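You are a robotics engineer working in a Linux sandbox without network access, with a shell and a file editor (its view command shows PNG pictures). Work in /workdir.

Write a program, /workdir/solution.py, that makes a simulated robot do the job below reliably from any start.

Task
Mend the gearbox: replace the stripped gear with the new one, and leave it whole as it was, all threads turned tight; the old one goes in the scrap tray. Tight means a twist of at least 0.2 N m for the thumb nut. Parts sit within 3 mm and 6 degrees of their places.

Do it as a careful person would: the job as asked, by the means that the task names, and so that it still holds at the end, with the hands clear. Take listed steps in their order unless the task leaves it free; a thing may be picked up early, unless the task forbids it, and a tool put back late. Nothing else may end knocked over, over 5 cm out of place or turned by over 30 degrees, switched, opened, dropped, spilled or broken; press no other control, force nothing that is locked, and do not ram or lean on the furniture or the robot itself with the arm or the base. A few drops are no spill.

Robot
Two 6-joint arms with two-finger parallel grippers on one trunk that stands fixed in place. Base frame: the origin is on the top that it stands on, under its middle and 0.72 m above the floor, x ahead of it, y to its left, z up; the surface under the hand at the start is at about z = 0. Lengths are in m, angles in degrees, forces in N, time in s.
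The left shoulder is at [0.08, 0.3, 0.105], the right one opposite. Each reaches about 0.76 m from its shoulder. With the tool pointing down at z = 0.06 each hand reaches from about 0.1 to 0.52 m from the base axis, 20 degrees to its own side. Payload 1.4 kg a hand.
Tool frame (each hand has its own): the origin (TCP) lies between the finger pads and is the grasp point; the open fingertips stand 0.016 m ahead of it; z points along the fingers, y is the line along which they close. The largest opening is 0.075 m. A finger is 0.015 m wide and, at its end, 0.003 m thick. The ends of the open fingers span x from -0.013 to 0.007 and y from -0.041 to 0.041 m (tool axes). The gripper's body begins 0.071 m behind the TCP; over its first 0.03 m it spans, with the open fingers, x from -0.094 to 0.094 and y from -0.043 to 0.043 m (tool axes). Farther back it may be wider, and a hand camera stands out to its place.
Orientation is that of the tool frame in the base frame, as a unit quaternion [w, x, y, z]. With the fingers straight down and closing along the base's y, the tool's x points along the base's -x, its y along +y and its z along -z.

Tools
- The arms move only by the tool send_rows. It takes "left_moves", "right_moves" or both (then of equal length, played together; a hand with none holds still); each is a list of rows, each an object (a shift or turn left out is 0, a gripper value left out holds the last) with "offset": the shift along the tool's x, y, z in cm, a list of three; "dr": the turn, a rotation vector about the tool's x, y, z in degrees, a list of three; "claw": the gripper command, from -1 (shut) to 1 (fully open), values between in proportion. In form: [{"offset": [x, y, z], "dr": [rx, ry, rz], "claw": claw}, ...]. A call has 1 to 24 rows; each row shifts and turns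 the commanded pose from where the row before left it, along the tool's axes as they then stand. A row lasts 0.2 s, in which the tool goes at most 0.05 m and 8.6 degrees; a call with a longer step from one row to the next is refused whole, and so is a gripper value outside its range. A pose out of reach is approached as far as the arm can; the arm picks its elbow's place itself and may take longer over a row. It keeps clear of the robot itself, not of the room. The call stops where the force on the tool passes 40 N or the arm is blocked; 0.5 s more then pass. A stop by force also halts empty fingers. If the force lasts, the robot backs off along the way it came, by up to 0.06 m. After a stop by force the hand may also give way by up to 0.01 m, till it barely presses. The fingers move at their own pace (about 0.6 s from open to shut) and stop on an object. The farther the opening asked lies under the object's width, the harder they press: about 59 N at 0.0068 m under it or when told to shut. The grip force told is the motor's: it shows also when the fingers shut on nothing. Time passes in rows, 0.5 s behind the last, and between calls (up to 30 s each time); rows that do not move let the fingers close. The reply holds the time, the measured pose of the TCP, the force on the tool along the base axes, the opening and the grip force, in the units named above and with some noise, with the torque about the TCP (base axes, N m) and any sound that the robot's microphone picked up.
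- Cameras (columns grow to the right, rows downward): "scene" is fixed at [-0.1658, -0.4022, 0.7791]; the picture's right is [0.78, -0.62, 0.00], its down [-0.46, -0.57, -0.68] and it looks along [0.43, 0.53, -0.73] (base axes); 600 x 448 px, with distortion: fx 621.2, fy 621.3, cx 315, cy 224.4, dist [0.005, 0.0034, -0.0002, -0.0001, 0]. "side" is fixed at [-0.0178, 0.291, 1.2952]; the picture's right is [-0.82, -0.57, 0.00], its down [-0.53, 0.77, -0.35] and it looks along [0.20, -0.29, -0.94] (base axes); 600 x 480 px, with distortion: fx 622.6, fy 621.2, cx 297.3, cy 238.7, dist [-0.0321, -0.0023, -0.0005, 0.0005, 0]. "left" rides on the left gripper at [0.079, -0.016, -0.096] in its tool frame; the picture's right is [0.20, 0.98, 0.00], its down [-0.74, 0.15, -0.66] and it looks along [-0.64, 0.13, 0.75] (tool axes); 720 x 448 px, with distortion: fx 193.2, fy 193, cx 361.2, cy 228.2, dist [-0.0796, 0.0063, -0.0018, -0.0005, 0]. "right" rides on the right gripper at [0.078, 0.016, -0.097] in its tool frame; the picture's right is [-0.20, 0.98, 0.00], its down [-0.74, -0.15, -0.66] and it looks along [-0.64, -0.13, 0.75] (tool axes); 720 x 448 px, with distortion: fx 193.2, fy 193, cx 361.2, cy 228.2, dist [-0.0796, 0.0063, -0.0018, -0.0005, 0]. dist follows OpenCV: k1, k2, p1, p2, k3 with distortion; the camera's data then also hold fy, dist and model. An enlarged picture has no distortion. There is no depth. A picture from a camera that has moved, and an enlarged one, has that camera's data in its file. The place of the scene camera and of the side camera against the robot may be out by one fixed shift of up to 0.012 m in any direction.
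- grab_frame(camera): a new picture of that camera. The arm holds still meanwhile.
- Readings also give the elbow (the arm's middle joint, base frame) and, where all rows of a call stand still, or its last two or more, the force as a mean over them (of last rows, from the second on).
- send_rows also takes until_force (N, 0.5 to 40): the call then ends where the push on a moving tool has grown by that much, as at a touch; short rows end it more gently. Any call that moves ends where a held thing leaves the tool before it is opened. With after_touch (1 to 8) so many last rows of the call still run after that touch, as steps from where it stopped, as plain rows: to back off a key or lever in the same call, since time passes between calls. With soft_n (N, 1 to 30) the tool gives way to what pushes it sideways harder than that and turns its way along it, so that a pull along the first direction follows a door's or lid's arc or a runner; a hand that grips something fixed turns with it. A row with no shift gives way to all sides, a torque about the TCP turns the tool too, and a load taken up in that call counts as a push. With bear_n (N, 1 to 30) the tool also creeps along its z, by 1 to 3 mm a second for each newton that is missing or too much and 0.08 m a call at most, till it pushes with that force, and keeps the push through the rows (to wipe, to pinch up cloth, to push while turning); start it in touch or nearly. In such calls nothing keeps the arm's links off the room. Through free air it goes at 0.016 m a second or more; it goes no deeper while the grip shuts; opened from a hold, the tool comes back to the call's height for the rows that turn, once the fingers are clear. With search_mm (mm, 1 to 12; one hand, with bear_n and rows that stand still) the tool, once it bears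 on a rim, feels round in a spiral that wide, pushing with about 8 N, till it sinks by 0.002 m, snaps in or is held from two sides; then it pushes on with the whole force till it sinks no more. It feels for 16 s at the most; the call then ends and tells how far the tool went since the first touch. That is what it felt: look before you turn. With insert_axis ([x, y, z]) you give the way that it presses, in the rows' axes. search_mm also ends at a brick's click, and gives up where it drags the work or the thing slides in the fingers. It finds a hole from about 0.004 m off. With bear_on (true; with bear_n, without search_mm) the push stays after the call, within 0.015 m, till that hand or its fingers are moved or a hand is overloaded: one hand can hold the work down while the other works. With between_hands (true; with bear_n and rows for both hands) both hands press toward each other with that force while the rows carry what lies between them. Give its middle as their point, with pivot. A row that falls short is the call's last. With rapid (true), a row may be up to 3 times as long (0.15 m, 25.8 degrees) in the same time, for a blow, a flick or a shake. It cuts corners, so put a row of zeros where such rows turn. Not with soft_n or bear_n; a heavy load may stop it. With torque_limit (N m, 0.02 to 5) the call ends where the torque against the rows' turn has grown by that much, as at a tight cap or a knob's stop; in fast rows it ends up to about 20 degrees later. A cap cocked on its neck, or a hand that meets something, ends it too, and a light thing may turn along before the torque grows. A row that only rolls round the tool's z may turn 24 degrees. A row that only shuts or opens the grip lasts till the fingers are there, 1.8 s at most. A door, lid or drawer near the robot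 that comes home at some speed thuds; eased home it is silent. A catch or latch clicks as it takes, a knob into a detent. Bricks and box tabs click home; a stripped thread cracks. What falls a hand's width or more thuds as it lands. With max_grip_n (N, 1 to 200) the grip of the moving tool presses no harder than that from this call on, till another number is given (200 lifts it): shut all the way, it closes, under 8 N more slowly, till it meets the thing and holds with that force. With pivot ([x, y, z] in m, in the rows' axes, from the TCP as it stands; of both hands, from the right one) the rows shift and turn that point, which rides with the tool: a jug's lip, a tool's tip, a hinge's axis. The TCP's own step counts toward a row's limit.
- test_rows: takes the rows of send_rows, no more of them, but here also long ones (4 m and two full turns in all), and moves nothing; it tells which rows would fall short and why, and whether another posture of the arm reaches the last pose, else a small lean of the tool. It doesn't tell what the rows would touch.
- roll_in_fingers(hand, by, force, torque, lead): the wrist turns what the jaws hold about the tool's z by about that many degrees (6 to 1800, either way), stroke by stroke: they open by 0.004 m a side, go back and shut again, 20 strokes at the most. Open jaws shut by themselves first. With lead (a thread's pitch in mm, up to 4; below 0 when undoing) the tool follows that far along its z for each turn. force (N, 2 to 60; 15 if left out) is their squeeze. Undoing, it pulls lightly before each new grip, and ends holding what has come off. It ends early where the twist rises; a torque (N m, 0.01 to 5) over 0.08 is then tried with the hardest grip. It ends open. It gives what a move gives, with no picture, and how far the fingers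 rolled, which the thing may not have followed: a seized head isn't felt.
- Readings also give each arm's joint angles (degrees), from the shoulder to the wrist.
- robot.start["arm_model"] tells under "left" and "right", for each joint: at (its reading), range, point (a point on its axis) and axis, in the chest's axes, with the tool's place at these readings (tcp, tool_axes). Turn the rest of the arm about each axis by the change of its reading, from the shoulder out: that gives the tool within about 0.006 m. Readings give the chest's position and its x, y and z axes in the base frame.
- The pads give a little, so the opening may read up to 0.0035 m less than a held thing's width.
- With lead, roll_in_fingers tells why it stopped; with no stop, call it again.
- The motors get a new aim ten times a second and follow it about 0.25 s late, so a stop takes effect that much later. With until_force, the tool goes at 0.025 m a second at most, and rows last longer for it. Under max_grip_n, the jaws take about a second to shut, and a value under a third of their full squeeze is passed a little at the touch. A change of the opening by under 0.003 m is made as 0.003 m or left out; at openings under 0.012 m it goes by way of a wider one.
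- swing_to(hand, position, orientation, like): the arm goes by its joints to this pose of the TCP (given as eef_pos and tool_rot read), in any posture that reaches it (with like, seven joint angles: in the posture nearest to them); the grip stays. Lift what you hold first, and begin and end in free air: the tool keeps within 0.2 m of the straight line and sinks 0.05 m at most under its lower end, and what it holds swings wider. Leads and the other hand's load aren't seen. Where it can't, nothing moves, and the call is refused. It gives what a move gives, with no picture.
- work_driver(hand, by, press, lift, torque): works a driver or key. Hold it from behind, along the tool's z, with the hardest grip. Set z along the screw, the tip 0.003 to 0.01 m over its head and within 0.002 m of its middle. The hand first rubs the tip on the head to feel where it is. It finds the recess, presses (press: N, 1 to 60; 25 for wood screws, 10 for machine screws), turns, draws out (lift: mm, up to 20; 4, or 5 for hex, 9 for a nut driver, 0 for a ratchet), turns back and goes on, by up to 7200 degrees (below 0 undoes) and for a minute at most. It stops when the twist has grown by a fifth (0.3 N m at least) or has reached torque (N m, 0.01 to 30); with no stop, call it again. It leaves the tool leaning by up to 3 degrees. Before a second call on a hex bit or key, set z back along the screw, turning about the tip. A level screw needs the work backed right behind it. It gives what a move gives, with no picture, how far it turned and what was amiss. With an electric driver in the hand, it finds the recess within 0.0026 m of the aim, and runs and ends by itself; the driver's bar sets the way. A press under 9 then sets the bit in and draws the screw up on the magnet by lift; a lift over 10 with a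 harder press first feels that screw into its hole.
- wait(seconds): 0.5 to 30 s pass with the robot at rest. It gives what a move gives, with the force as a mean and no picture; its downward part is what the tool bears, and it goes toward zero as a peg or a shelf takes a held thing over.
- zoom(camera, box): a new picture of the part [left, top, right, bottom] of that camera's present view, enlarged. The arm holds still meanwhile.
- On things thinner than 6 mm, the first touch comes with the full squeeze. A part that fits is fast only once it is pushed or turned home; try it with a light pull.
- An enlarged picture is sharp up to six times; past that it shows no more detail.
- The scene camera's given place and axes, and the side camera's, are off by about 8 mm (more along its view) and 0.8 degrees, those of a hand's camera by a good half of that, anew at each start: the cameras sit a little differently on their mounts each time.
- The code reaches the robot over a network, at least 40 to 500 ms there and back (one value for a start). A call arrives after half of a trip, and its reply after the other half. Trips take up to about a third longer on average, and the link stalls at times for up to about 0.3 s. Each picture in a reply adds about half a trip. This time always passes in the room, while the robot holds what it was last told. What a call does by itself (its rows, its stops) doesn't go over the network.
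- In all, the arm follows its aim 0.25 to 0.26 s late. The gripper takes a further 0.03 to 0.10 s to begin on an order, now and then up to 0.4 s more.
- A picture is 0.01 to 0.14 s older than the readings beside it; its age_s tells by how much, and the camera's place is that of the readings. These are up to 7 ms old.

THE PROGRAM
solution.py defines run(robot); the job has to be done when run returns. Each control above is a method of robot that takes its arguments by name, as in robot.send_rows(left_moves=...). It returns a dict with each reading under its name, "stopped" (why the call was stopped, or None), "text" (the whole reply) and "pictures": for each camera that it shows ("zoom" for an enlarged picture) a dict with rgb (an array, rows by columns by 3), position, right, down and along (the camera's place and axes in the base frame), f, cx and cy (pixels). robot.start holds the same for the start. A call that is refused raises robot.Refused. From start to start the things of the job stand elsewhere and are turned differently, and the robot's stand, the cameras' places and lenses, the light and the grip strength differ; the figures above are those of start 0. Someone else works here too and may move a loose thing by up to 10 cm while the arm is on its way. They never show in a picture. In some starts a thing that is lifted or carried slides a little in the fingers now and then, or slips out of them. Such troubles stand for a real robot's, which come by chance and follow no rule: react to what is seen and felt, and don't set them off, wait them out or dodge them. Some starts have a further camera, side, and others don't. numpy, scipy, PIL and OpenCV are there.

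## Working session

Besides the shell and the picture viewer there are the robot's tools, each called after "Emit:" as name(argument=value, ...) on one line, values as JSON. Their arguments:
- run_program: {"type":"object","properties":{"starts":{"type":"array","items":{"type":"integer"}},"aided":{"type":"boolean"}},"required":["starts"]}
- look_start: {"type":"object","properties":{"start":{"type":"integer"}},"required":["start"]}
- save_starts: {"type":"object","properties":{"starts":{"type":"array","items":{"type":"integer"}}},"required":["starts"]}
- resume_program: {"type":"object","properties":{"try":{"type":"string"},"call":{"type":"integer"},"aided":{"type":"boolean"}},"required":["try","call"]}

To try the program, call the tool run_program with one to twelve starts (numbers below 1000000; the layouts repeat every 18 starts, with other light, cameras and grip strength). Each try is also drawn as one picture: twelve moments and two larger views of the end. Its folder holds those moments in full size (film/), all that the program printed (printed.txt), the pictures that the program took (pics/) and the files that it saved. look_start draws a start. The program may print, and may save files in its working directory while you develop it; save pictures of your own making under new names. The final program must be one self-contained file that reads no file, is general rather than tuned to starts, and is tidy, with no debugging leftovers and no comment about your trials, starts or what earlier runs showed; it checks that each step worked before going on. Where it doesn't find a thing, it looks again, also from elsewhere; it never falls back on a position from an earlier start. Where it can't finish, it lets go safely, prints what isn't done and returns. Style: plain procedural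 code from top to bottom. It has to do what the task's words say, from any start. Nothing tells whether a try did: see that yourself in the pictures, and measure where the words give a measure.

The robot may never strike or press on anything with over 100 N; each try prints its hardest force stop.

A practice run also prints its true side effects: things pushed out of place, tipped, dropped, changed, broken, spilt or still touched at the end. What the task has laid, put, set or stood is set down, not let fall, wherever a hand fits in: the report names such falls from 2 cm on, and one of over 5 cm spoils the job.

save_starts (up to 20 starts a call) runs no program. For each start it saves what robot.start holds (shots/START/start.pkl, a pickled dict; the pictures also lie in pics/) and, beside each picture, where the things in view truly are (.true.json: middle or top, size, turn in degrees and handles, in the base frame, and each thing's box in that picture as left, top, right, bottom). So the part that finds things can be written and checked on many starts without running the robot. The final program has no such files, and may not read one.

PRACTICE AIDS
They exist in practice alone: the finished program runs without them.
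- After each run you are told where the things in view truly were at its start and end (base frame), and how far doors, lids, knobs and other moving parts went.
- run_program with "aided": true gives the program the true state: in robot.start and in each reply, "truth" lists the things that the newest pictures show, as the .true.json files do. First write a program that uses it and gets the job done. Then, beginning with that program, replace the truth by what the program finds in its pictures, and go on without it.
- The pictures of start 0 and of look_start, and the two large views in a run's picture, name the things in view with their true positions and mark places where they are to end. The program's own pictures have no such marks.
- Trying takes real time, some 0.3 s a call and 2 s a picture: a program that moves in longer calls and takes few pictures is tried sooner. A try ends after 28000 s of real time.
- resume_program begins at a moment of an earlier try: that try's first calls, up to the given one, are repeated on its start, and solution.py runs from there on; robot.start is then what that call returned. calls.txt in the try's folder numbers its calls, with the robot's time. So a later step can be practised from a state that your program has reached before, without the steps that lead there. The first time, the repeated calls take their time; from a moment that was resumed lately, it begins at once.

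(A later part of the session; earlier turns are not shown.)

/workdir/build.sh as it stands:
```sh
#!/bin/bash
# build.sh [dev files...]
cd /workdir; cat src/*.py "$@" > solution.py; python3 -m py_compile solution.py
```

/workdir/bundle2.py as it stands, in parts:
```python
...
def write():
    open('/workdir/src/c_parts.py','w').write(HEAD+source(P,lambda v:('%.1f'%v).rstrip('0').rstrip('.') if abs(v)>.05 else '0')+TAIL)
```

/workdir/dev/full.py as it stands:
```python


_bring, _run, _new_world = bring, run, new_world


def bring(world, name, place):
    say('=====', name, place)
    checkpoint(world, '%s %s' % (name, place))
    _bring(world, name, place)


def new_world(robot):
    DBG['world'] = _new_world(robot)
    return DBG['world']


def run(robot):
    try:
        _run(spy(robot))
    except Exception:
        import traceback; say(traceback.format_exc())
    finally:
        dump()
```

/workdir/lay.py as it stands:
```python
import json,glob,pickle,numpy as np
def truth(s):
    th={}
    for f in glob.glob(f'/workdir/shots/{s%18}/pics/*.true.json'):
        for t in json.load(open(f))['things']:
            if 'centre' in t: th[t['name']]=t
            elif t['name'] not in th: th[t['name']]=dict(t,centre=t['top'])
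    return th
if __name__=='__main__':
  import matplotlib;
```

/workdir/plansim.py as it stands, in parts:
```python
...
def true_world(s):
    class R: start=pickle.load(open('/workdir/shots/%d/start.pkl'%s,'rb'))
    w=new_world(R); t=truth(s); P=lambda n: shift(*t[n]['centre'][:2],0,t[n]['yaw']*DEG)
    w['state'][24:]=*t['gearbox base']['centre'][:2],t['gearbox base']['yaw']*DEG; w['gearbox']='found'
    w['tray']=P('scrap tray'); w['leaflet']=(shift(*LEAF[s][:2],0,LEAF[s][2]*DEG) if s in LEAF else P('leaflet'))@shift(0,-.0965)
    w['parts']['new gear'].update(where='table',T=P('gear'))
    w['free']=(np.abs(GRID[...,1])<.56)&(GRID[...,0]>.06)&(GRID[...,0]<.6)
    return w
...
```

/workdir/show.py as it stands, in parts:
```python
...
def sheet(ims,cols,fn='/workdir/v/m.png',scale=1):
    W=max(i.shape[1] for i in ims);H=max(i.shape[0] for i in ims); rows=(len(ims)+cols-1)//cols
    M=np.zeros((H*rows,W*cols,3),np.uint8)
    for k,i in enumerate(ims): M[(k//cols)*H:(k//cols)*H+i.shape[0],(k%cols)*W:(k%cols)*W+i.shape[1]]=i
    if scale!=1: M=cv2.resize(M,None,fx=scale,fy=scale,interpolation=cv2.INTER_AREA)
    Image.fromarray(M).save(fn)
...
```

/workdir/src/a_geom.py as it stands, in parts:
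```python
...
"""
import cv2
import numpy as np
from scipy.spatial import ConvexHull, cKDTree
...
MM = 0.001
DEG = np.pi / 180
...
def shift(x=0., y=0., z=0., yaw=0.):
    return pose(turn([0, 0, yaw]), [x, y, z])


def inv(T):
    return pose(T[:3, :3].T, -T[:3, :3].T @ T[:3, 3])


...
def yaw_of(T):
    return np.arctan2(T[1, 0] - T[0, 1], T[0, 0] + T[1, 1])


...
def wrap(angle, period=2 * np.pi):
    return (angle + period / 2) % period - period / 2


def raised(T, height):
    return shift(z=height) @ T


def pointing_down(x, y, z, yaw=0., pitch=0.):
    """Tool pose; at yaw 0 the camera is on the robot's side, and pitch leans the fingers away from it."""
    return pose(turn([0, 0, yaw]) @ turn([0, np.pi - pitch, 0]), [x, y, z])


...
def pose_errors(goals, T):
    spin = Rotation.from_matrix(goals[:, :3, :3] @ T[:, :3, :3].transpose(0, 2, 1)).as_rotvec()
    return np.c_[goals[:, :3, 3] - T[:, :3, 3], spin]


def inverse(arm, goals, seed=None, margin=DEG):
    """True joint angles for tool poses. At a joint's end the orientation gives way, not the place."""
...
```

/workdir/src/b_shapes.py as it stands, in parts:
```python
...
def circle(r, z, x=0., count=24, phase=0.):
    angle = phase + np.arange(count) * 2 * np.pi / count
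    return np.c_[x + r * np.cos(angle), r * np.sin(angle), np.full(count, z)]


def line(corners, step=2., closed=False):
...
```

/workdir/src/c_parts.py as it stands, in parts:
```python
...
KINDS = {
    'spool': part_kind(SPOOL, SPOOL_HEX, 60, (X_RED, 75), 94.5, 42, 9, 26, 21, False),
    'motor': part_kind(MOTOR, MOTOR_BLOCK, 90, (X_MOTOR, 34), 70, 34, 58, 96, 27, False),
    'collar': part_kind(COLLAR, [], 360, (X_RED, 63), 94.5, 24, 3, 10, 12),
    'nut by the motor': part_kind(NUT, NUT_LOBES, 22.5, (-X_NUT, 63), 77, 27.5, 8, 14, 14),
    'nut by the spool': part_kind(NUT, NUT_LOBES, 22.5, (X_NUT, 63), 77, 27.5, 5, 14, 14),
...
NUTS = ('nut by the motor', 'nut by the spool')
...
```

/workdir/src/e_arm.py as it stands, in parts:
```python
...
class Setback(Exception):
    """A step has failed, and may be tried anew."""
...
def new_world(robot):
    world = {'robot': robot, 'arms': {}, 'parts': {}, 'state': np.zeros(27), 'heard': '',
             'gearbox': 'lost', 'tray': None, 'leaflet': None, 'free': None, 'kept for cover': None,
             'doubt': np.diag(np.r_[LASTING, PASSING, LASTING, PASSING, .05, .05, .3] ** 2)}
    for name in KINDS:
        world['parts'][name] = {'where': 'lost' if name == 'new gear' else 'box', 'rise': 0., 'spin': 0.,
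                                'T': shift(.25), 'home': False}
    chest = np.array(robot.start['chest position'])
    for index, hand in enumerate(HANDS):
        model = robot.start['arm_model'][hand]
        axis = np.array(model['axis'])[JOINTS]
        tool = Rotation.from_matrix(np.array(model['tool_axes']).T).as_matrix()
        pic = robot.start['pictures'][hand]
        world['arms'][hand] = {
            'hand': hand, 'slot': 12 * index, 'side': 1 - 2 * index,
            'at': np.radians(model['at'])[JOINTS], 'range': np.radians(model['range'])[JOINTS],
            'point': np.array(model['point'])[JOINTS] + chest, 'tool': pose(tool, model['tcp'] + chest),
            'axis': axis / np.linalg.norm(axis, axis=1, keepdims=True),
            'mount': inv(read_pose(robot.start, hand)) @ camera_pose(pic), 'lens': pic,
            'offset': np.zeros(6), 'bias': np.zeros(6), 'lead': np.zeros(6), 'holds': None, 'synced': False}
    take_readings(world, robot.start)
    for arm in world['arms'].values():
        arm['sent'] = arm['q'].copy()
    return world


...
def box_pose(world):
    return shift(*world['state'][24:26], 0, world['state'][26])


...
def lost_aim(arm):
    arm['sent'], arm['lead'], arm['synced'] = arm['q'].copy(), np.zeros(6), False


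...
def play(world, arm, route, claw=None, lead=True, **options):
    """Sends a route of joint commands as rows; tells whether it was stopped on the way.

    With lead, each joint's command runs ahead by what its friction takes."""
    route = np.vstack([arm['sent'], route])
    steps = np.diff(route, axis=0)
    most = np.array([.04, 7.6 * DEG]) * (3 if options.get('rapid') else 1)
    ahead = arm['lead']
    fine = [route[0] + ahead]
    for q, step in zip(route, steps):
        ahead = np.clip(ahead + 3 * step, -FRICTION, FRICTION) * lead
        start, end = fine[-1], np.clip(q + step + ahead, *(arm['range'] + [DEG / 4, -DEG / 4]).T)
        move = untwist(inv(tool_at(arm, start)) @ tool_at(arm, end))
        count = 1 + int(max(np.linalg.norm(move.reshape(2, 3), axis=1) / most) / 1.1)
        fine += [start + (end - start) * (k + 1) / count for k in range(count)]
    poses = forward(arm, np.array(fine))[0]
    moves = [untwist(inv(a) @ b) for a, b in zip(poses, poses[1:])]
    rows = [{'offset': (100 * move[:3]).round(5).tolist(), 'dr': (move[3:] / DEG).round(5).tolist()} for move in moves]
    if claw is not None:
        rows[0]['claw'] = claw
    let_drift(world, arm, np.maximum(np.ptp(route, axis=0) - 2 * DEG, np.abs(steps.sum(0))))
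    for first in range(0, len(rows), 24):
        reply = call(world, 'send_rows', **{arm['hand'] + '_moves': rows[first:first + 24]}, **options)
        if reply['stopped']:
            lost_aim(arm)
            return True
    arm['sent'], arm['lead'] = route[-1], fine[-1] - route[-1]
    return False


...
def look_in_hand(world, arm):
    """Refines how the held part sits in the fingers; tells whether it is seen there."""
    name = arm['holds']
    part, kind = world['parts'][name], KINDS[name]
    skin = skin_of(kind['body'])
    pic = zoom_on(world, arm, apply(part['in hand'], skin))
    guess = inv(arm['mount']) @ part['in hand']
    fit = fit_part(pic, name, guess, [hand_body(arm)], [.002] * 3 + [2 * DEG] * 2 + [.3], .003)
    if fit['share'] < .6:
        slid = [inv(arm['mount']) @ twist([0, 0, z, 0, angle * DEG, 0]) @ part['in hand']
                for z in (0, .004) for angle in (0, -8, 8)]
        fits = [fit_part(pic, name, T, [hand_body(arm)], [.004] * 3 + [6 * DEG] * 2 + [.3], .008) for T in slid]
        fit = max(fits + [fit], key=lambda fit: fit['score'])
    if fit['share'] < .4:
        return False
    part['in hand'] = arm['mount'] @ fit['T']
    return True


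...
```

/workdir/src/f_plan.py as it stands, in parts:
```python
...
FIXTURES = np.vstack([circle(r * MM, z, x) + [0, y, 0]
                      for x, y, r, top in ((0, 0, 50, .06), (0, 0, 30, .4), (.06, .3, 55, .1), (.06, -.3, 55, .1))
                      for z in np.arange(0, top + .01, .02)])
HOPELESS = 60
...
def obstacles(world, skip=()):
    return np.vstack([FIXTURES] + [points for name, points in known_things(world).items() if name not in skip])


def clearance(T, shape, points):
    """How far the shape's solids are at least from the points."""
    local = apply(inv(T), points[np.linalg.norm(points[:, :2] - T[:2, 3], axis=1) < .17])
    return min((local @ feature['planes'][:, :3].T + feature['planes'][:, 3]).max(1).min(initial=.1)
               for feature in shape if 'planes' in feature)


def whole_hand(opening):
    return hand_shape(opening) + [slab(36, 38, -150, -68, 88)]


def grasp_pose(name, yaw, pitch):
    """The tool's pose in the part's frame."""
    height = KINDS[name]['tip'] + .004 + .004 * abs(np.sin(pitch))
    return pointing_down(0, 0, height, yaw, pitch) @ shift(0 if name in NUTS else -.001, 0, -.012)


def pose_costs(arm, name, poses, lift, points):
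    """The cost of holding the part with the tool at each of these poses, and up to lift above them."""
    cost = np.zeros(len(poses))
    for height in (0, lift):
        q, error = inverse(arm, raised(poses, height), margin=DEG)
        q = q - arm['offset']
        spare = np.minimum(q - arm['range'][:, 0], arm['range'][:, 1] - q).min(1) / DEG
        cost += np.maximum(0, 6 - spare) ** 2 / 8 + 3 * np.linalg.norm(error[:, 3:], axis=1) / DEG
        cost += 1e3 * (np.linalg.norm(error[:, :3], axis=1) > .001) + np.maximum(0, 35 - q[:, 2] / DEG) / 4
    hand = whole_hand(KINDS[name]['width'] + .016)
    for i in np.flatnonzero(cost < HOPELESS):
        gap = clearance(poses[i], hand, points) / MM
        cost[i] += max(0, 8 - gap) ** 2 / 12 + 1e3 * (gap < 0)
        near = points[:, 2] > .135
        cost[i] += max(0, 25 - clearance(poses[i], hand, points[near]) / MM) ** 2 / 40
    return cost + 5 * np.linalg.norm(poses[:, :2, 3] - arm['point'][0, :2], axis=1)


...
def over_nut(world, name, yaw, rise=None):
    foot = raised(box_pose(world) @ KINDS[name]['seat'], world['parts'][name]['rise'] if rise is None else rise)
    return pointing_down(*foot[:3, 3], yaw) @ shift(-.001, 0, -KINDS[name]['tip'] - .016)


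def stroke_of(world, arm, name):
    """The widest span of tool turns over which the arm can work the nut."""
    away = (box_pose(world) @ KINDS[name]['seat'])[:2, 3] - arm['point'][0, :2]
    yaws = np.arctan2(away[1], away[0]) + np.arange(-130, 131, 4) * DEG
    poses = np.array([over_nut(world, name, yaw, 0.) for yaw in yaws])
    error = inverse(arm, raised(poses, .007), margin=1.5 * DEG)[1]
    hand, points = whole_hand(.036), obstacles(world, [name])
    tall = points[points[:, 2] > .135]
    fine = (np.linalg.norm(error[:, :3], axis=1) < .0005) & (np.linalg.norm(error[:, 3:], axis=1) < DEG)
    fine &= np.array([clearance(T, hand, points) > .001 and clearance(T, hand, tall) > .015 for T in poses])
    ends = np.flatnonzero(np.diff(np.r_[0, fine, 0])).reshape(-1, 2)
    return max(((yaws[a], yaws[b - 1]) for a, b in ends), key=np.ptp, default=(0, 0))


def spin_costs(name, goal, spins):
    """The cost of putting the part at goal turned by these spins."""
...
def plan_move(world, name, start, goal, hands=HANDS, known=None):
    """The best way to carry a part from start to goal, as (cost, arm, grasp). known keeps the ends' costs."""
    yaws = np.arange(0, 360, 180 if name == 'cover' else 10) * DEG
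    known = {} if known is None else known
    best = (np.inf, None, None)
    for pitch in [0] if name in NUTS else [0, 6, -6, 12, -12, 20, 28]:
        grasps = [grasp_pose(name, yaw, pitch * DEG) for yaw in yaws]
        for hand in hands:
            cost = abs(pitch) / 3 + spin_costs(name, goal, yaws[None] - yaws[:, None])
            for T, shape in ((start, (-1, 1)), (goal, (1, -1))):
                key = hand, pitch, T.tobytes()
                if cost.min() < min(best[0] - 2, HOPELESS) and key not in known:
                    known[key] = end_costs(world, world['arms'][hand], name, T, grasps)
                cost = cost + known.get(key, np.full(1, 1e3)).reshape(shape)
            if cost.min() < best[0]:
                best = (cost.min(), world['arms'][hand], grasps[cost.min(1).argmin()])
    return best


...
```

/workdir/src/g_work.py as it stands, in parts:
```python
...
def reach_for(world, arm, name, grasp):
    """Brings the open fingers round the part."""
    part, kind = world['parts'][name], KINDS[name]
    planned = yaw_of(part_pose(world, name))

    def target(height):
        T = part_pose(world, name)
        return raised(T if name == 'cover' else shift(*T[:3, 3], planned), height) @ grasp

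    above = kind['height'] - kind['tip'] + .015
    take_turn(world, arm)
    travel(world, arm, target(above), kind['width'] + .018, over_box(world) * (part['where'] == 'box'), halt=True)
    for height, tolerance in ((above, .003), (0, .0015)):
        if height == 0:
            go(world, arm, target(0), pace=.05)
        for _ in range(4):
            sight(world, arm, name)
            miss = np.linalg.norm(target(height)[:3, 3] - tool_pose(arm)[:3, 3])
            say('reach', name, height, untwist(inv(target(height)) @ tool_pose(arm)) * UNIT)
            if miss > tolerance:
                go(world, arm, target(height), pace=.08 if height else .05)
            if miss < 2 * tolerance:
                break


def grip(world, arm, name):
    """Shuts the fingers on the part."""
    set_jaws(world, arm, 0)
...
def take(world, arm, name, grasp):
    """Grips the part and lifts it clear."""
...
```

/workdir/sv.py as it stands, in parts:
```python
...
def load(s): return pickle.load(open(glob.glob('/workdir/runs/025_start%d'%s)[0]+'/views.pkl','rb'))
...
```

View /workdir/v/m.png

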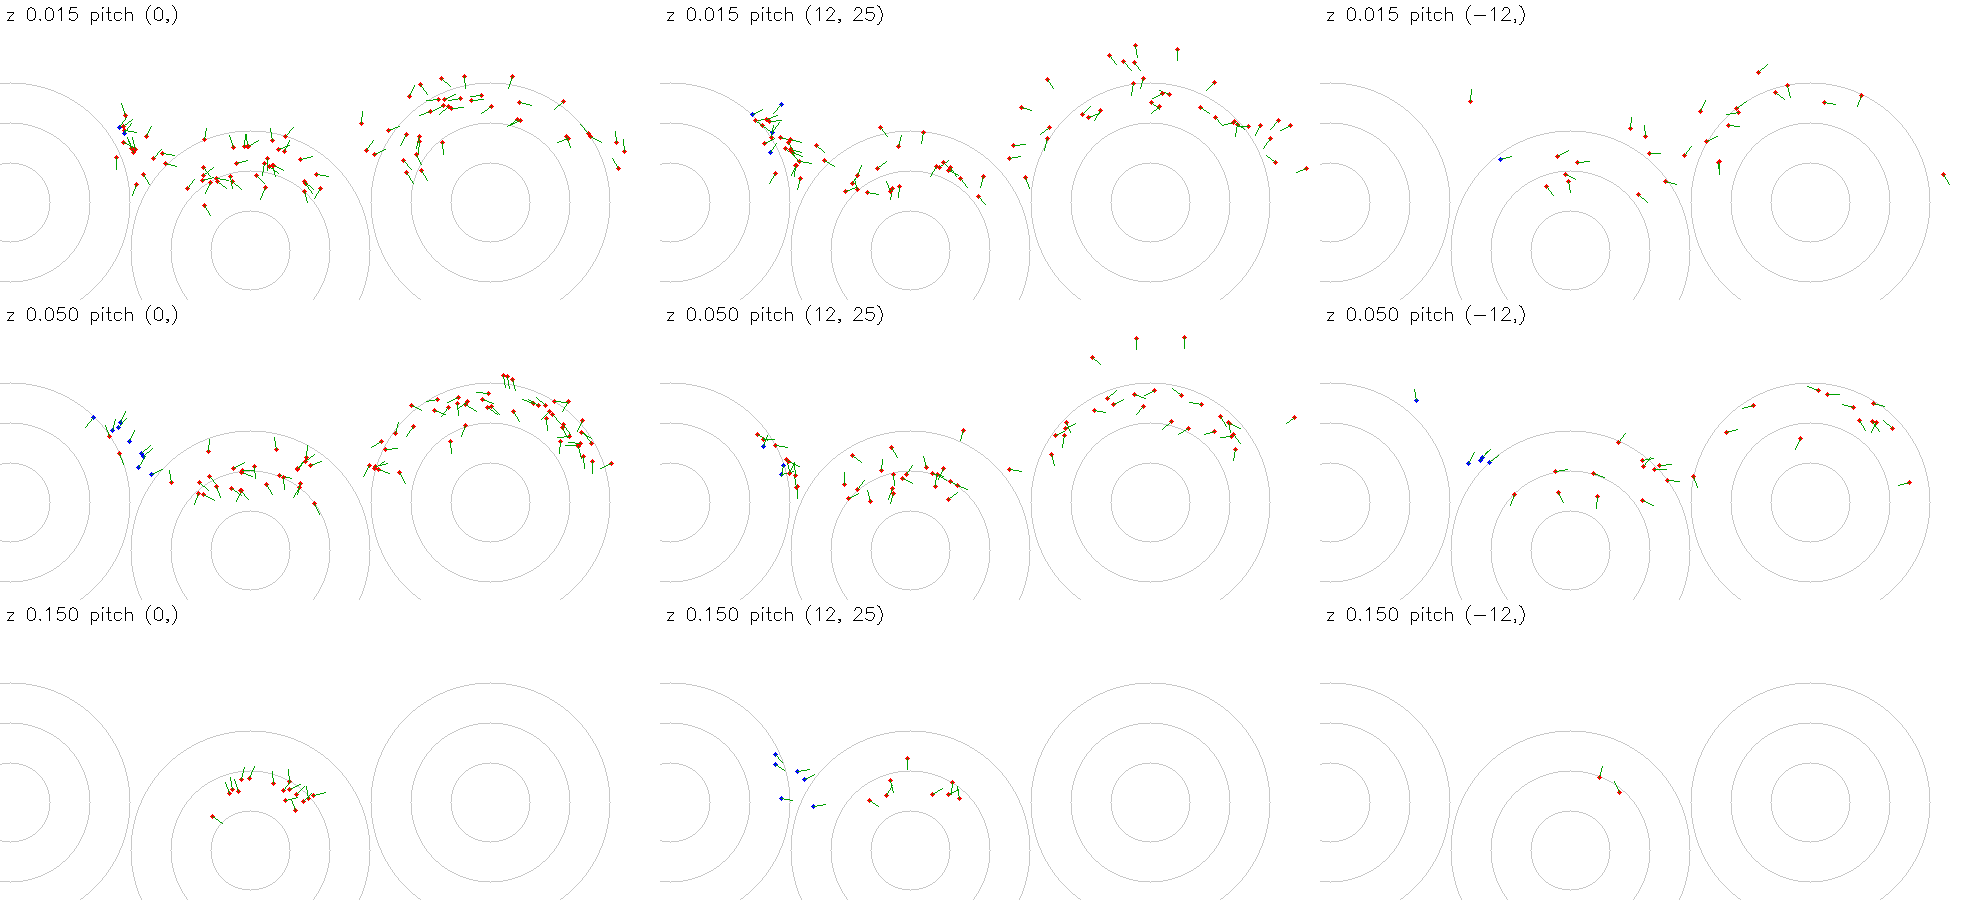

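```bash
cd /workdir && cat > t3.py <<'EOF'
exec(open('/workdir/show.py').read().split("if __name__")[0])
from scipy.optimize import least_squares
rows,out,arms=pickle.load(open('probe2.pkl','rb'))
Bd=[];W=[]
for which,other,rel,pitch,zz,A,B,short,_ in rows:
    if short>.0105: continue
    d=(A[:3,3]-B[:3,3]); T=B.copy(); T[:3,3]+=d/np.linalg.norm(d)*short; Bd.append(T); W.append(which+other)
Bd=np.array(Bd);W=np.array(W); print(len(Bd))
def gaps(v,Ts):
    hp=v[:20].reshape(5,4); fx=v[20:].reshape(3,2)
    P=np.einsum('nij,kj->nki',Ts[:,:3,:3],np.c_[hp[:,0],hp[:,1]*0,hp[:,2]])+Ts[:,None,:3,3]
    g=[]
    for c,(R,h) in zip(((.06,-.3),(0,0),(.06,.3)),fx):
        dz=np.maximum(0,P[...,2]-h); g.append(np.sqrt(((P[...,:2]-c)**2).sum(-1)+dz**2)-R-hp[:,3])
    return np.array(g).transpose(1,0,2)
v0=np.r_[0,0,0,.01, .07,0,-.09,.035, -.07,0,-.09,.035, -.044,0,-.15,.04, -.03,0,-.04,.03, .07,.05,.05,.4,.07,.15]
r=least_squares(lambda v:np.r_[gaps(v,Bd).min((1,2))*1000,(v-v0)*30],v0,loss='soft_l1',f_scale=3)
print((r.x[:20].reshape(5,4)*1000).round(),(r.x[20:]*1000).round())
g=gaps(r.x,Bd); m=g.min((1,2))*1000
for w in range(4): print(w,(W==w).sum(),np.percentile(m[W==w],[1,10,50,90,99]).round(1), np.bincount(g.reshape(len(g),-1).argmin(1)[W==w],minlength=15))
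# present model
h=whole_hand(.075)
m=np.array([clearance(T,h,FIXTURES) for T in Bd])*1000
for w in range(4): print(w,np.percentile(m[W==w],[1,10,50,90,99]).round(1))
EOF
python3 t3.py
```

```text
642
[[ -15.    0.   -7.    1.]
 [ 120.    0.  -80.   -3.]
 [ -47.   -0.  -95.   23.]
 [ -45.    0. -149.   53.]
 [ -16.    0.  -47.   70.]] [ 70.  72.  29. 400.  85. 155.]
0 305 [-30.8 -14.5  -0.1  20.2  32.5] [  0  64   0   0 240   0   0   0   1   0   0   0   0   0   0]
1 226 [-49.6 -25.1   0.1  18.6  31.9] [  0   1   0   0   0   0  30   0  40 151   0   0   0   2   2]
2 67 [-38.1 -16.2   3.7  13.5  40.4] [ 0  0  0  0  0  0  1  0  1  7  0  0  0  5 53]
3 44 [-41.9 -16.   -4.5   5.8  19. ] [ 0  0  0  0  0  0  0  0  0  0  0  2  0 21 21]
0 [-29.7  -7.5  12.7  24.   39. ]
1 [-47.9 -32.5 -11.4   4.2  11.1]
2 [-43.2 -19.7  19.   30.1  36. ]
3 [-9.2  5.5 17.7 38.1 49.1]
```

```bash
cd /workdir && cat > t3.py <<'EOF'
exec(open('/workdir/show.py').read().split("if __name__")[0])
rows,out,arms=pickle.load(open('probe2.pkl','rb'))
ims=[]
cols={.015:(255,0,0),.03:(255,150,0),.05:(0,170,0),.1:(0,0,255),.15:(200,0,200)}
for g,c in enumerate(((.06,-.3),(0,0),(.06,.3))):
  for ps in (0,12,25,-12):
    im=np.full((300,480,3),255,np.uint8); px=lambda a,r:(int(240+a/DEG*1.3),int(300-(r-.05)*1700))
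    for r in (.1,.15,.2): cv2.line(im,px(-4,r),px(4,r),(200,200,200),1)
    for a in (-90,0,90): cv2.line(im,px(a*DEG,0),px(a*DEG,.3),(200,200,200),1)
    for which,other,rel,pitch,zz,A,B,short,_ in rows:
        d=(A[:3,3]-B[:3,3]); p=B[:3,3]+d/np.linalg.norm(d)*min(short,.01)
        near=np.argmin([np.linalg.norm(p[:2]-k)-m for k,m in (((.06,-.3),.14),((0,0),.11),((.06,.3),.16))])
        if near==g and round(pitch/DEG)==ps:
            v=p[:2]-c; a=wrap(yaw_of(B@inv(pointing_down(0,0,0)))-np.arctan2(v[1],v[0]))
            cv2.circle(im,px(a,np.linalg.norm(v)),2,cols[zz],-1)
    cv2.putText(im,'fix %d pitch %s'%(g,ps),(5,20),0,.6,(0,0,0),1); ims.append(im)
sheet(ims,4)
EOF
python3 t3.py
```

```text
(no output)
```

View /workdir/v/m.png

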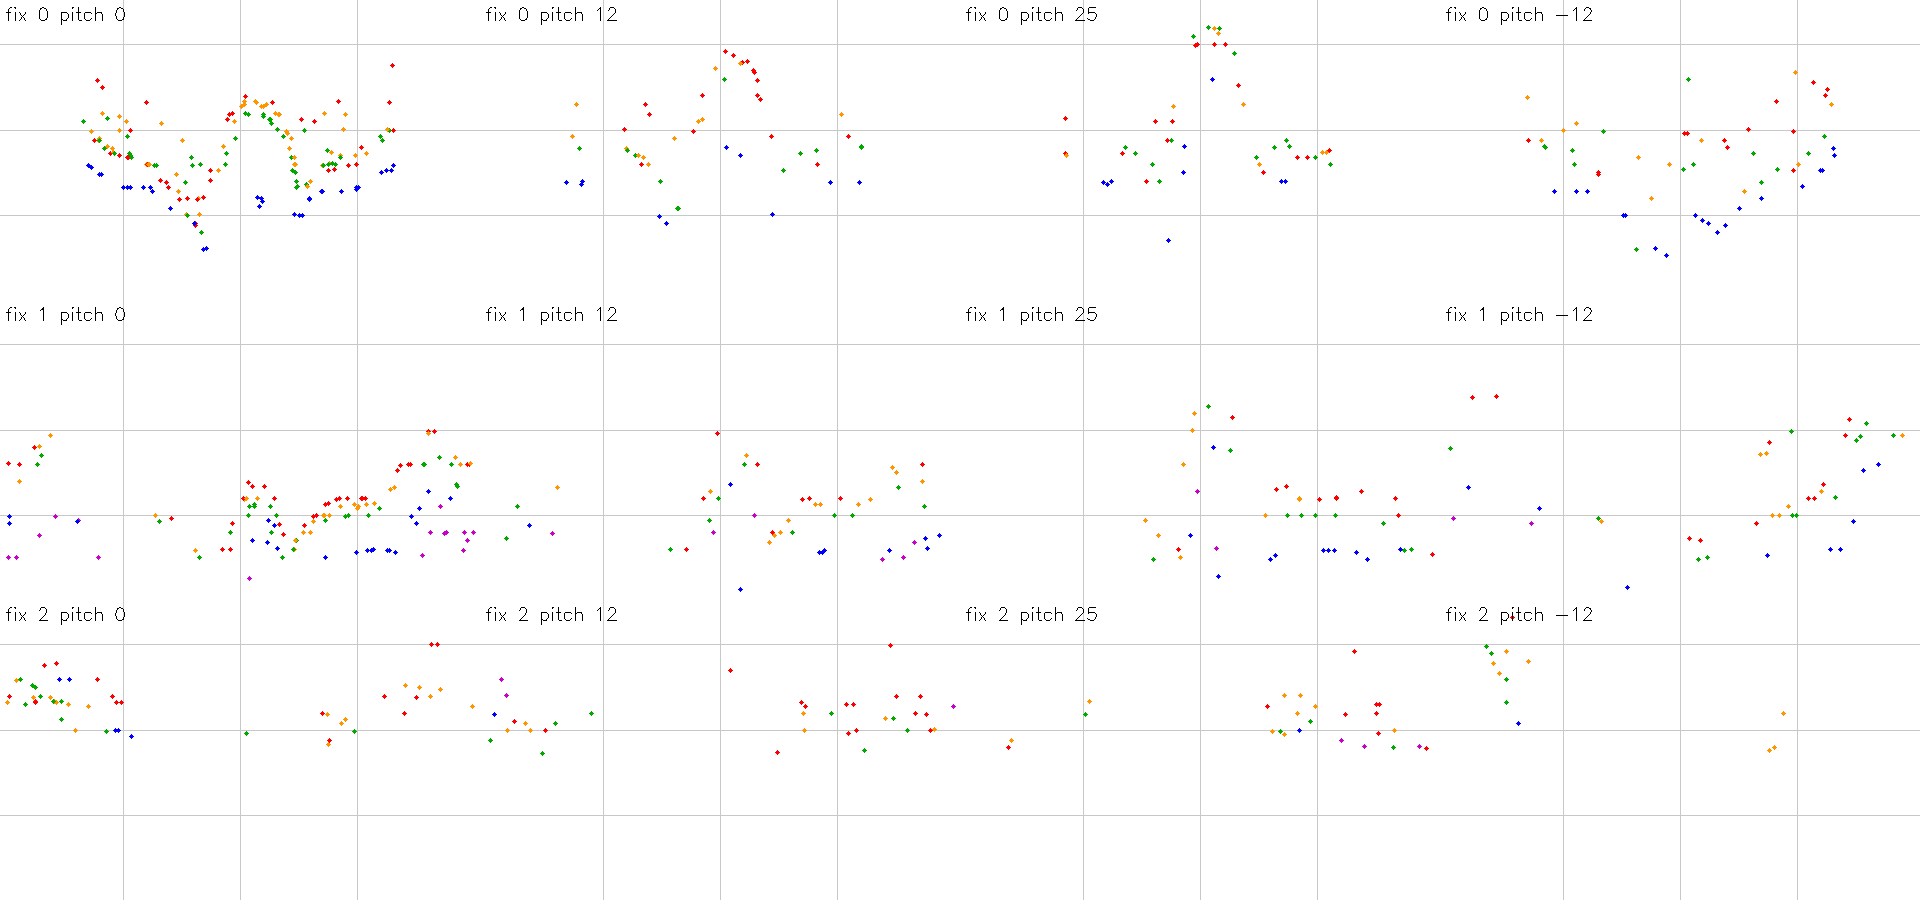

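```bash
cd /workdir && cat > t3.py <<'EOF'
exec(open('/workdir/show.py').read().split("if __name__")[0])
rows,out,arms=pickle.load(open('probe2.pkl','rb'))
Bd=[];W=[]
for which,other,rel,pitch,zz,A,B,short,_ in rows:
    if short>.0105: continue
    d=(A[:3,3]-B[:3,3]); T=B.copy(); T[:3,3]+=d/np.linalg.norm(d)*short; Bd.append(T)
    W.append(np.argmin([np.linalg.norm(T[:2,3]-k)-m for k,m in (((.06,-.3),.14),((0,0),.11),((.06,.3),.16))]))
Bd=np.array(Bd);W=np.array(W)
def ev(F,h,tag):
    m=np.array([clearance(T,h,F) for T in Bd])*1000
    print(tag,*[np.percentile(m[W==w],[5,50,90,98,100]).round() for w in range(3)]); return m
def fix(cyl,bar=None):
    F=[circle(r*MM,z,x)+[0,y,0] for x,y,r,top in cyl for z in np.arange(0,top+.001,.02)]
    if bar: F.append(np.array([[bar[0],y,z] for y in np.arange(-.42,.42,.015) for z in np.arange(0,bar[1]+.001,.02)]))
    return np.vstack(F)
h=whole_hand(.075)
ev(FIXTURES,h,'now')
for R in (70,80):
  for top in (.08,.1,.12):
    for bar in (None,(.04,.06),(.06,.06),(.07,.04)):
        m=ev(fix([(0,0,30,.4),(.06,.3,R,top),(.06,-.3,R,top)],bar),h,str((R,top,bar)))
m=ev(fix([(0,0,30,.4),(.06,.3,80,.1),(.06,-.3,80,.1)],(.06,.06)),h,'')
for i in np.argsort(-m)[:25]: print(m[i].round(),Bd[i][:3,3]*1000,Bd[i][:3,0],Bd[i][:3,2])
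EOF
python3 t3.py
```

```text
now [-17.  13.  24.  35.  45.] [-38. -12.   4.   8.  30.] [-4. 18. 32. 41. 49.]
(70, 0.08, None) [-14.   8.  26.  38.  57.] [-38. -12.   9.  16.  31.] [ 0. 18. 33. 41. 52.]
(70, 0.08, (0.04, 0.06)) [-14.   8.  22.  38.  57.] [-38. -12.   6.  10.  11.] [-6. 11. 25. 41. 52.]
(70, 0.08, (0.06, 0.06)) [-15.   7.  20.  38.  57.] [-38. -12.  -0.   6.  10.] [-18.   7.  22.  38.  52.]
(70, 0.08, (0.07, 0.04)) [-14.   7.  20.  38.  57.] [-38. -12.   3.   6.  13.] [-8.  9. 22. 41. 52.]
(70, 0.1, None) [-21.   2.  18.  27.  37.] [-38. -12.   9.  15.  27.] [-5. 10. 24. 39. 42.]
(70, 0.1, (0.04, 0.06)) [-21.   2.  18.  24.  37.] [-38. -12.   6.  10.  11.] [-9.  6. 21. 39. 42.]
(70, 0.1, (0.06, 0.06)) [-21.   1.  15.  24.  37.] [-38. -12.  -0.   6.  10.] [-18.   3.  19.  33.  42.]
(70, 0.1, (0.07, 0.04)) [-21.   1.  15.  24.  37.] [-38. -12.   3.   6.  13.] [-9.  5. 20. 39. 42.]
(70, 0.12, None) [-26.  -2.  12.  22.  30.] [-38. -12.   9.  15.  27.] [-9.  7. 20. 33. 42.]
(70, 0.12, (0.04, 0.06)) [-26.  -2.  10.  20.  30.] [-38. -12.   6.  10.  11.] [-9.  4. 18. 31. 42.]
(70, 0.12, (0.06, 0.06)) [-26.  -2.   6.  19.  30.] [-38. -12.  -0.   6.  10.] [-18.   1.  14.  31.  42.]
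(70, 0.12, (0.07, 0.04)) [-26.  -2.   7.  19.  30.] [-38. -12.   3.   6.  13.] [-9.  2. 16. 33. 42.]
(80, 0.08, None) [-19.   3.  19.  38.  55.] [-38. -12.   9.  17.  27.] [-4. 12. 27. 41. 48.]
(80, 0.08, (0.04, 0.06)) [-19.   3.  18.  38.  55.] [-38. -12.   6.  10.  11.] [-6.  9. 23. 41. 46.]
(80, 0.08, (0.06, 0.06)) [-19.   3.  18.  38.  55.] [-38. -12.  -0.   6.  10.] [-19.   5.  19.  38.  44.]
(80, 0.08, (0.07, 0.04)) [-19.   3.  18.  38.  55.] [-38. -12.   3.   6.  13.] [-8.  6. 21. 41. 44.]
(80, 0.1, None) [-24.  -2.  14.  19.  37.] [-38. -12.   9.  15.  23.] [-12.   4.  18.  36.  42.]
(80, 0.1, (0.04, 0.06)) [-24.  -2.  12.  18.  37.] [-38. -12.   6.  10.  11.] [-13.   3.  17.  33.  42.]
(80, 0.1, (0.06, 0.06)) [-24.  -2.   9.  18.  37.] [-38. -12.  -0.   6.  10.] [-19.   0.  14.  32.  42.]
(80, 0.1, (0.07, 0.04)) [-24.  -2.  10.  18.  37.] [-38. -12.   3.   6.  13.] [-12.   1.  14.  36.  42.]
(80, 0.12, None) [-27.  -4.   5.  15.  26.] [-38. -12.   9.  15.  20.] [-13.   1.  14.  29.  42.]
(80, 0.12, (0.04, 0.06)) [-27.  -5.   4.  14.  26.] [-38. -12.   6.  10.  11.] [-16.  -1.  13.  23.  42.]
(80, 0.12, (0.06, 0.06)) [-27.  -5.   3.  14.  26.] [-38. -12.  -0.   6.  10.] [-19.  -2.  11.  23.  42.]
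(80, 0.12, (0.07, 0.04)) [-27.  -5.   3.  14.  26.] [-38. -12.   3.   6.  13.] [-13.  -1.  11.  29.  42.]
 [-24.  -2.   9.  18.  37.] [-38. -12.  -0.   6.  10.] [-19.   0.  14.  32.  42.]
42.0 [ 97.66 140.38 150.  ] [ 0.22 -0.95 -0.21] [-0.05  0.2  -0.98]
37.0 [ 165.26 -392.3   100.  ] [-0.79  0.58 -0.21] [ 0.17 -0.12 -0.98]
35.0 [ 194.05 -284.05  100.  ] [-0.9  -0.38 -0.21] [ 0.19  0.08 -0.98]
33.0 [119.09 168.68 150.  ] [-0.67 -0.62 -0.42] [ 0.31  0.29 -0.91]
33.0 [114.41 128.42 100.  ] [ 0.85 -0.52 -0.  ] [-0.  0. -1.]
29.0 [ 159.51 -383.65   50.  ] [-0.85  0.48  0.21] [-0.18  0.1  -0.98]
26.0 [111.61 159.16 100.  ] [ 0.96  0.28 -0.  ] [-0. -0. -1.]
21.0 [ 86.08 156.35 100.  ] [ 0.96  0.29 -0.  ] [-0. -0. -1.]
21.0 [113.31 159.79 100.  ] [-0.9  -0.12 -0.42] [ 0.42  0.06 -0.91]
20.0 [ 83.68 142.77 100.  ] [ 0.26 -0.94 -0.21] [-0.05  0.2  -0.98]
20.0 [ 141.76 -226.42  100.  ] [-0.57 -0.82 -0.  ] [ 0.  0. -1.]
18.0 [ 151.93 -239.6   100.  ] [-0.64 -0.77 -0.  ] [ 0.  0. -1.]
18.0 [ 130.93 -408.95   50.  ] [-0.05  1.   -0.  ] [ 0. -0. -1.]
18.0 [ 107.59 -451.71   50.  ] [-0.41  0.91 -0.  ] [ 0. -0. -1.]
18.0 [ 213.46 -328.01   50.  ] [-0.97 -0.23 -0.  ] [ 0.  0. -1.]
18.0 [ 161.58 -415.75   50.  ] [-0.91  0.42 -0.  ] [ 0. -0. -1.]
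18.0 [ 132.58 -412.64   50.  ] [ 0.08  1.   -0.  ] [-0. -0. -1.]
18.0 [ 181.06 -201.61   50.  ] [-0.47 -0.88 -0.  ] [ 0.  0. -1.]
18.0 [165.09 195.79  50.  ] [-0.77  0.64 -0.  ] [ 0. -0. -1.]
18.0 [ 216.46 -322.01   50.  ] [-0.98 -0.18 -0.  ] [ 0.  0. -1.]
18.0 [ 173.52 -374.9    50.  ] [-0.72  0.69 -0.  ] [ 0. -0. -1.]
18.0 [ 183.41 -259.14   50.  ] [-0.99 -0.12 -0.  ] [ 0.  0. -1.]
18.0 [ 218.16 -316.29   50.  ] [-0.98 -0.21 -0.  ] [ 0.  0. -1.]
18.0 [ 185.99 -398.63   50.  ] [-0.83  0.55 -0.  ] [ 0. -0. -1.]
18.0 [ 141.63 -399.89   50.  ] [-0.04  1.   -0.  ] [ 0. -0. -1.]
```

```bash
cd /workdir && python3 - <<'EOF'
import re
def sub(f,a,b,n=1):
    s=open(f).read(); assert s.count(a)>=1,(f,a); open(f,'w').write(s.replace(a,b) if n==0 else s.replace(a,b,n))
sub('src/f_plan.py','''for x, y, r, top in ((0, 0, 50, .06), (0, 0, 30, .4), (.06, .3, 55, .1), (.06, -.3, 55, .1))
                      for z in np.arange(0, top + .01, .02)])''','''for x, y, r, top in ((0, 0, 30, .4), (.06, .3, 80, .12), (.06, -.3, 80, .12))
                      for z in np.arange(0, top + .01, .02)]
                     + [line([[55, -240, z], [55, 240, z]], 15.)['points'] for z in (0, 20, 40, 60)])''')
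sub('src/f_plan.py','''def pose_costs(arm, name, poses, lift, points):
    """The cost of holding the part with the tool at each of these poses, and up to lift above them."""
    cost = np.zeros(len(poses))
''','''def is_barred(arm, poses):
    """Which poses are much like one that the arm could not take."""
    barred = np.zeros(len(poses), bool)
    for T in arm['barred']:
        error = pose_errors(poses, T[None])
        barred |= (np.linalg.norm(error[:, :2], axis=1) < .02) & (np.linalg.norm(error[:, 3:], axis=1) < 15 * DEG)
    return barred


def pose_costs(arm, name, poses, lift, points):
    """The cost of holding the part with the tool at each of these poses, and up to lift above them."""
    cost = 1e3 * is_barred(arm, poses)
''')
sub('src/f_plan.py','''    fine &= np.array([clearance''','''    fine &= ~is_barred(arm, poses)
    fine &= np.array([clearance''')
sub('src/f_plan.py','''    for pitch in [0] if name in NUTS else [0, 6, -6, 12, -12, 20, 28]:
        grasps = [grasp_pose(name, yaw, pitch * DEG) for yaw in yaws]
        for hand in hands:
            cost = abs(pitch) / 3 + spin_costs(name, goal, yaws[None] - yaws[:, None])
            for T, shape in ((start, (-1, 1)), (goal, (1, -1))):
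                key = hand, pitch, T.tobytes()
''','''    pitches = [0] if name in NUTS else [0, 6, -6, 12, -12, 20, -20, 28, -28]
    for along, pitch in itertools.product([0, .035, -.035] if name == 'cover' else [0], pitches):
        grasps = [shift(along) @ grasp_pose(name, yaw, pitch * DEG) for yaw in yaws]
        for hand in hands:
            cost = abs(pitch) / 3 + 200 * abs(along) + spin_costs(name, goal, yaws[None] - yaws[:, None])
            for T, shape in ((start, (-1, 1)), (goal, (1, -1))):
                key = hand, along, pitch, T.tobytes()
''')
sub('src/a_geom.py','import cv2\n','import itertools\n\nimport cv2\n')
sub('src/e_arm.py',"'holds': None, 'synced': False}","'holds': None, 'synced': False,\n            'barred': []}")
sub('src/e_arm.py','''        if reply['stopped']:
            lost_aim(arm)
            return True
''','''        if 'would meet' in reply['text']:
            lost_aim(arm)
            arm['barred'].append(poses[-1])
            raise Setback('the robot itself is in the way of the %s hand' % arm['hand'])
        if reply['stopped']:
            lost_aim(arm)
            return True
''')
sub('src/e_arm.py','''        fit = max(fits + [fit], key=lambda fit: fit['score'])
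    if fit['share'] < .4:''','''        fit = max(fits + [dict(fit, score=fit['score'] + .05)], key=lambda fit: fit['score'])
    if fit['share'] < .4:''')
sub('src/g_work.py','''            if miss < 2 * tolerance:
                break
''','''            if miss < 2 * tolerance:
                break
        if miss > .005:
            arm['barred'].append(target(0))
            raise Setback('the %s hand does not get to the %s' % (arm['hand'], name))
''')
EOF
sed -i 's/    for a in world\[.arms.\].values(): a.setdefault(.lead., np.zeros(6))/    for a in world["arms"].values(): a.setdefault("lead", np.zeros(6)); a.setdefault("barred", [])/' dev/debug.py
(python3 plansim.py 0 1 2 3 4 5 6 7 8 &  python3 plansim.py 9 10 11 12 13 14 15 16 17; wait)
```

```text
9 spoo R4/0 | moto R9/-6 | coll R5/0 | mot L7/0(243) | spo R8/0(252) | cove R7/0 | spac R6/0 | blue R7/0 | stri L5/0 | new  R4/0 18s
0 spoo R6/0 | moto L10/-6 | coll R6/0 | mot L8/0(243) | spo R8/0(243) | cove R13/12 | spac R7/0 | blue L8/0 | stri R7/0 | new  R4/0 23s
10 spoo L5/0 | moto L7/0 | coll R5/0 | mot L7/0(252) | spo R9/0(252) | cove R9/0 | spac L6/0 | blue R8/0 | stri L3/0 | new  R3/0 19s
1 spoo L4/0 | moto L6/0 | coll L4/0 | mot L7/0(252) | spo L10/0(252) | cove L7/0 | spac L6/0 | blue L7/0 | stri L4/0 | new  L4/0 20s
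11 spoo R5/0 | moto L10/0 | coll R5/0 | mot L8/0(220) | spo R7/0(243) | cove L8/0 | spac L6/0 | blue L6/0 | stri L4/0 | new  R4/0 20s
2 spoo R4/0 | moto L6/0 | coll R5/0 | mot L8/0(260) | spo R7/0(252) | cove L7/0 | spac L5/0 | blue L6/0 | stri L4/0 | new  R4/0 20s
3 spoo R4/0 | moto L9/0 | coll R4/0 | mot L7/0(243) | spo R7/0(252) | cove R6/0 | spac R5/0 | blue R7/0 | stri L4/0 | new  R3/0 13s
12 spoo R4/0 | moto R10/-6 | coll R4/0 | mot L7/0(243) | spo R14/0(103) | cove R7/0 | spac R6/0 | blue R7/0 | stri L11/-20 | new  R7/6 21s
4 spoo R4/0 | moto R8/0 | coll R5/0 | mot R8/0(243) | spo R9/0(243) | cove R7/0 | spac R5/0 | blue R6/0 | stri R12/-20 | new  R3/0 16s
13 spoo R5/0 | moto L8/0 | coll R5/0 | mot L8/0(243) | spo R7/0(243) | cove L7/0 | spac L5/0 | blue L7/0 | stri L3/0 | new  R3/0 16s
5 spoo R4/0 | moto L8/0 | coll R4/0 | mot L19/0(72) | spo R17/0(80) | cove R10/0 | spac R6/0 | blue L8/0 | stri L3/0 | new  R3/0 15s
14 spoo R4/0 | moto R10/-6 | coll R5/0 | mot R8/0(243) | spo R7/0(243) | cove R8/0 | spac R6/0 | blue R6/0 | stri R1002/0 | via:stri R14/0 | new  R3/0 16s
6 spoo R5/0 | moto L8/0 | coll R5/0 | mot L7/0(252) | spo R8/0(252) | cove R7/0 | spac L6/0 | blue R7/0 | stri L4/0 | new  R3/0 16s
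15 spoo L4/0 | moto L5/0 | coll L4/0 | mot L7/0(260) | spo L9/0(240) | cove L7/0 | spac L5/0 | blue L6/0 | stri L3/0 | new  L4/0 14s
7 spoo R4/0 | moto L8/0 | coll R4/0 | mot L8/0(243) | spo R7/0(252) | cove L7/0 | spac R6/0 | blue R6/0 | stri L3/0 | new  R3/0 15s
16 spoo L5/0 | moto L7/0 | coll L5/0 | mot L7/0(252) | spo R8/0(243) | cove L7/0 | spac L6/0 | blue R7/0 | stri L3/0 | new  R5/0 15s
17 spoo L4/0 | moto L6/0 | coll L4/0 | mot L8/0(243) | spo L8/0(252) | cove L8/0 | spac L5/0 | blue L7/0 | stri L3/0 | new  L4/0 11s
8 spoo R5/0 | moto L11/-6 | coll R5/0 | mot L19/0(71) | spo R8/0(243) | cove L6/0 | spac L6/0 | blue L7/0 | stri L5/0 | new  R8/12 19s
```

```bash
cd /workdir && cat > t3.py <<'EOF'
import sys
args=sys.argv[1:]; sys.argv=sys.argv[:1]
exec(open('/workdir/plansim.py').read().split("ims=[]\nfor s")[0])
for s in map(int,args):
    w=true_world(s)
    for n in ('spool','motor','collar'): w['parts'][n]['where']='lost'
    print(s,'box',w['state'][24:]*[1000,1000,1/DEG],'leaf',w['leaflet'][:2,3]*1000,yaw_of(w['leaflet'])/DEG)
    for name in NUTS:
        for arm in w['arms'].values():
            away=(box_pose(w)@KINDS[name]['seat'])[:2,3]-arm['point'][0,:2]
            if np.linalg.norm(away)>.5: continue
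            yaws=np.arctan2(away[1],away[0])+np.arange(-130,131,4)*DEG
            poses=np.array([over_nut(w,name,y,0.) for y in yaws])
            e=inverse(arm,raised(poses,.007),margin=1.5*DEG)[1]
            hand,points=whole_hand(.036),obstacles(w,[name]); tall=points[points[:,2]>.135]
            st=''.join('r' if np.linalg.norm(x[:3])>.0005 or np.linalg.norm(x[3:])>DEG else 'f' if clearance(T,hand,FIXTURES)<.001 else 'c' if clearance(T,hand,points)<.001 else 't' if clearance(T,hand,tall)<.015 else '.' for T,x in zip(poses,e))
            print('  ',name[-5:],arm['hand'][0],'r=%.0f'%(1000*np.linalg.norm(away)),st, 'maxerr %.1f'%(np.linalg.norm(e[5:-5,3:],axis=1).max()/DEG))
EOF
python3 t3.py 5 8 12 14
```

```text
5 box [ 211.   24. -143.] leaf [370.74   2.27] -86.0
   motor l r=318 rrttttttttt.t...................ttttttttt......t.tttttt.t.......rr maxerr 0.0
   motor r r=459 rr.....tttttrrrrrrrrrrrrrrrrrrrrrrrrrrrrrrrrrrrrrrrrrrttttttttttrr maxerr 7.4
   spool l r=349 rrttttffffffffttt.....................ttfffffffffffffffftt......rr maxerr 0.0
   spool r r=264 rfffffffffffffffftt.....................tttffffffffttttttffffffffr maxerr 0.0
8 box [ 362.   40. -134.] leaf [ 483.5 -100. ] -90.0
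   motor l r=420 rr...................ttttttttcrrrrrrtttttttctcttt...............rr maxerr 1.1
   spool l r=408 rr..............................................................rr maxerr 0.0
   spool r r=343 rr..............................................................rr maxerr 0.0
12 box [332. -98. -85.] leaf [439.22  -0.24] -97.0
   motor l r=388 rr..............................................................rr maxerr 0.0
   motor r r=409 rr..............................................................rr maxerr 0.0
   spool r r=296 rr.................t................t...........................rr maxerr 0.0
14 box [ 375. -167. -104.] leaf [502.63 -24.95] -93.0
   motor l r=495 rrrrrrrrrrrrrrrrrrrrrrrrrrrrrrrrrrrrrrrrrrrrrrrrrrrrrrrrrrrrrrrrrr maxerr 14.0
   motor r r=419 rr..............................................................rr maxerr 1.0
   spool r r=289 rr..............................................................rr maxerr 0.0
```

```bash
cd /workdir && cat > ed.py <<'EOF'
def sub(f,a,b,n=1):
    f='/workdir/src/'+f if '/' not in f else f
    s=open(f).read(); assert s.count(a)>=1,(f,a)
    assert n==0 or s.count(a)==1,('many',f,a)
    open(f,'w').write(s.replace(a,b))
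EOF
python3 - <<'EOF'
from ed import sub
sub('f_plan.py','''def pose_costs(''','''def tall_things(points):
    """The points of the leaflet's upper part, which the hand gives a wider berth."""
    return points[(points[:, 2] > .135) & (points[:, 0] > .1)]


def pose_costs(''')
sub('f_plan.py','''        near = points[:, 2] > .135
        cost[i] += max(0, 25 - clearance(poses[i], hand, points[near]) / MM) ** 2 / 40
''','''        cost[i] += max(0, 25 - clearance(poses[i], hand, tall_things(points)) / MM) ** 2 / 40
''')
sub('f_plan.py',"tall = points[points[:, 2] > .135]","tall = tall_things(points)")
sub('f_plan.py',"clearance(T, hand, tall) > .015","clearance(T, hand, tall) > .013")
EOF
sed -i 's/tall=points\[points\[:,2\]>.135\]/tall=tall_things(points)/; s/tall)<.015/tall)<.013/' t3.py; python3 t3.py 5 8 12
cat > jumps.py <<'EOF'
"""jumps.py run : true moves of things between sightings (aided runs)"""
import sys,glob,pickle,numpy as np
np.set_printoptions(precision=0,suppress=True)
for d in sorted(glob.glob('/workdir/runs/%s*'%sys.argv[1])):
    log=pickle.load(open(d+'/log.pkl','rb')); print('##',d)
    for e in log:
        if 'reply' in e and e['reply'].get('truth'): print(e['n'],e['reply']['truth']); break
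EOF
./build.sh dev/debug.py dev/full.py
```

```text
5 box [ 211.   24. -143.] leaf [370.74   2.27] -86.0
   motor l r=318 rrttttttttt......................t.tttt..........t.tttt.t.......rr maxerr 0.0
   motor r r=459 rr......t.ttrrrrrrrrrrrrrrrrrrrrrrrrrrrrrrrrrrrrrrrrrrttttttttttrr maxerr 7.4
   spool l r=349 rr....ffffffff..........................ffffffffffffffff........rr maxerr 0.0
   spool r r=264 rffffffffffffffff..........................ffffffff......ffffffffr maxerr 0.0
8 box [ 362.   40. -134.] leaf [ 483.5 -100. ] -90.0
   motor l r=420 rr....................tttttttcrrrrrrtttttttctcttt...............rr maxerr 1.1
   spool l r=408 rr..............................................................rr maxerr 0.0
   spool r r=343 rr..............................................................rr maxerr 0.0
12 box [332. -98. -85.] leaf [439.22  -0.24] -97.0
   motor l r=388 rr..............................................................rr maxerr 0.0
   motor r r=409 rr..............................................................rr maxerr 0.0
   spool r r=296 rr..............................................................rr maxerr 0.0
```

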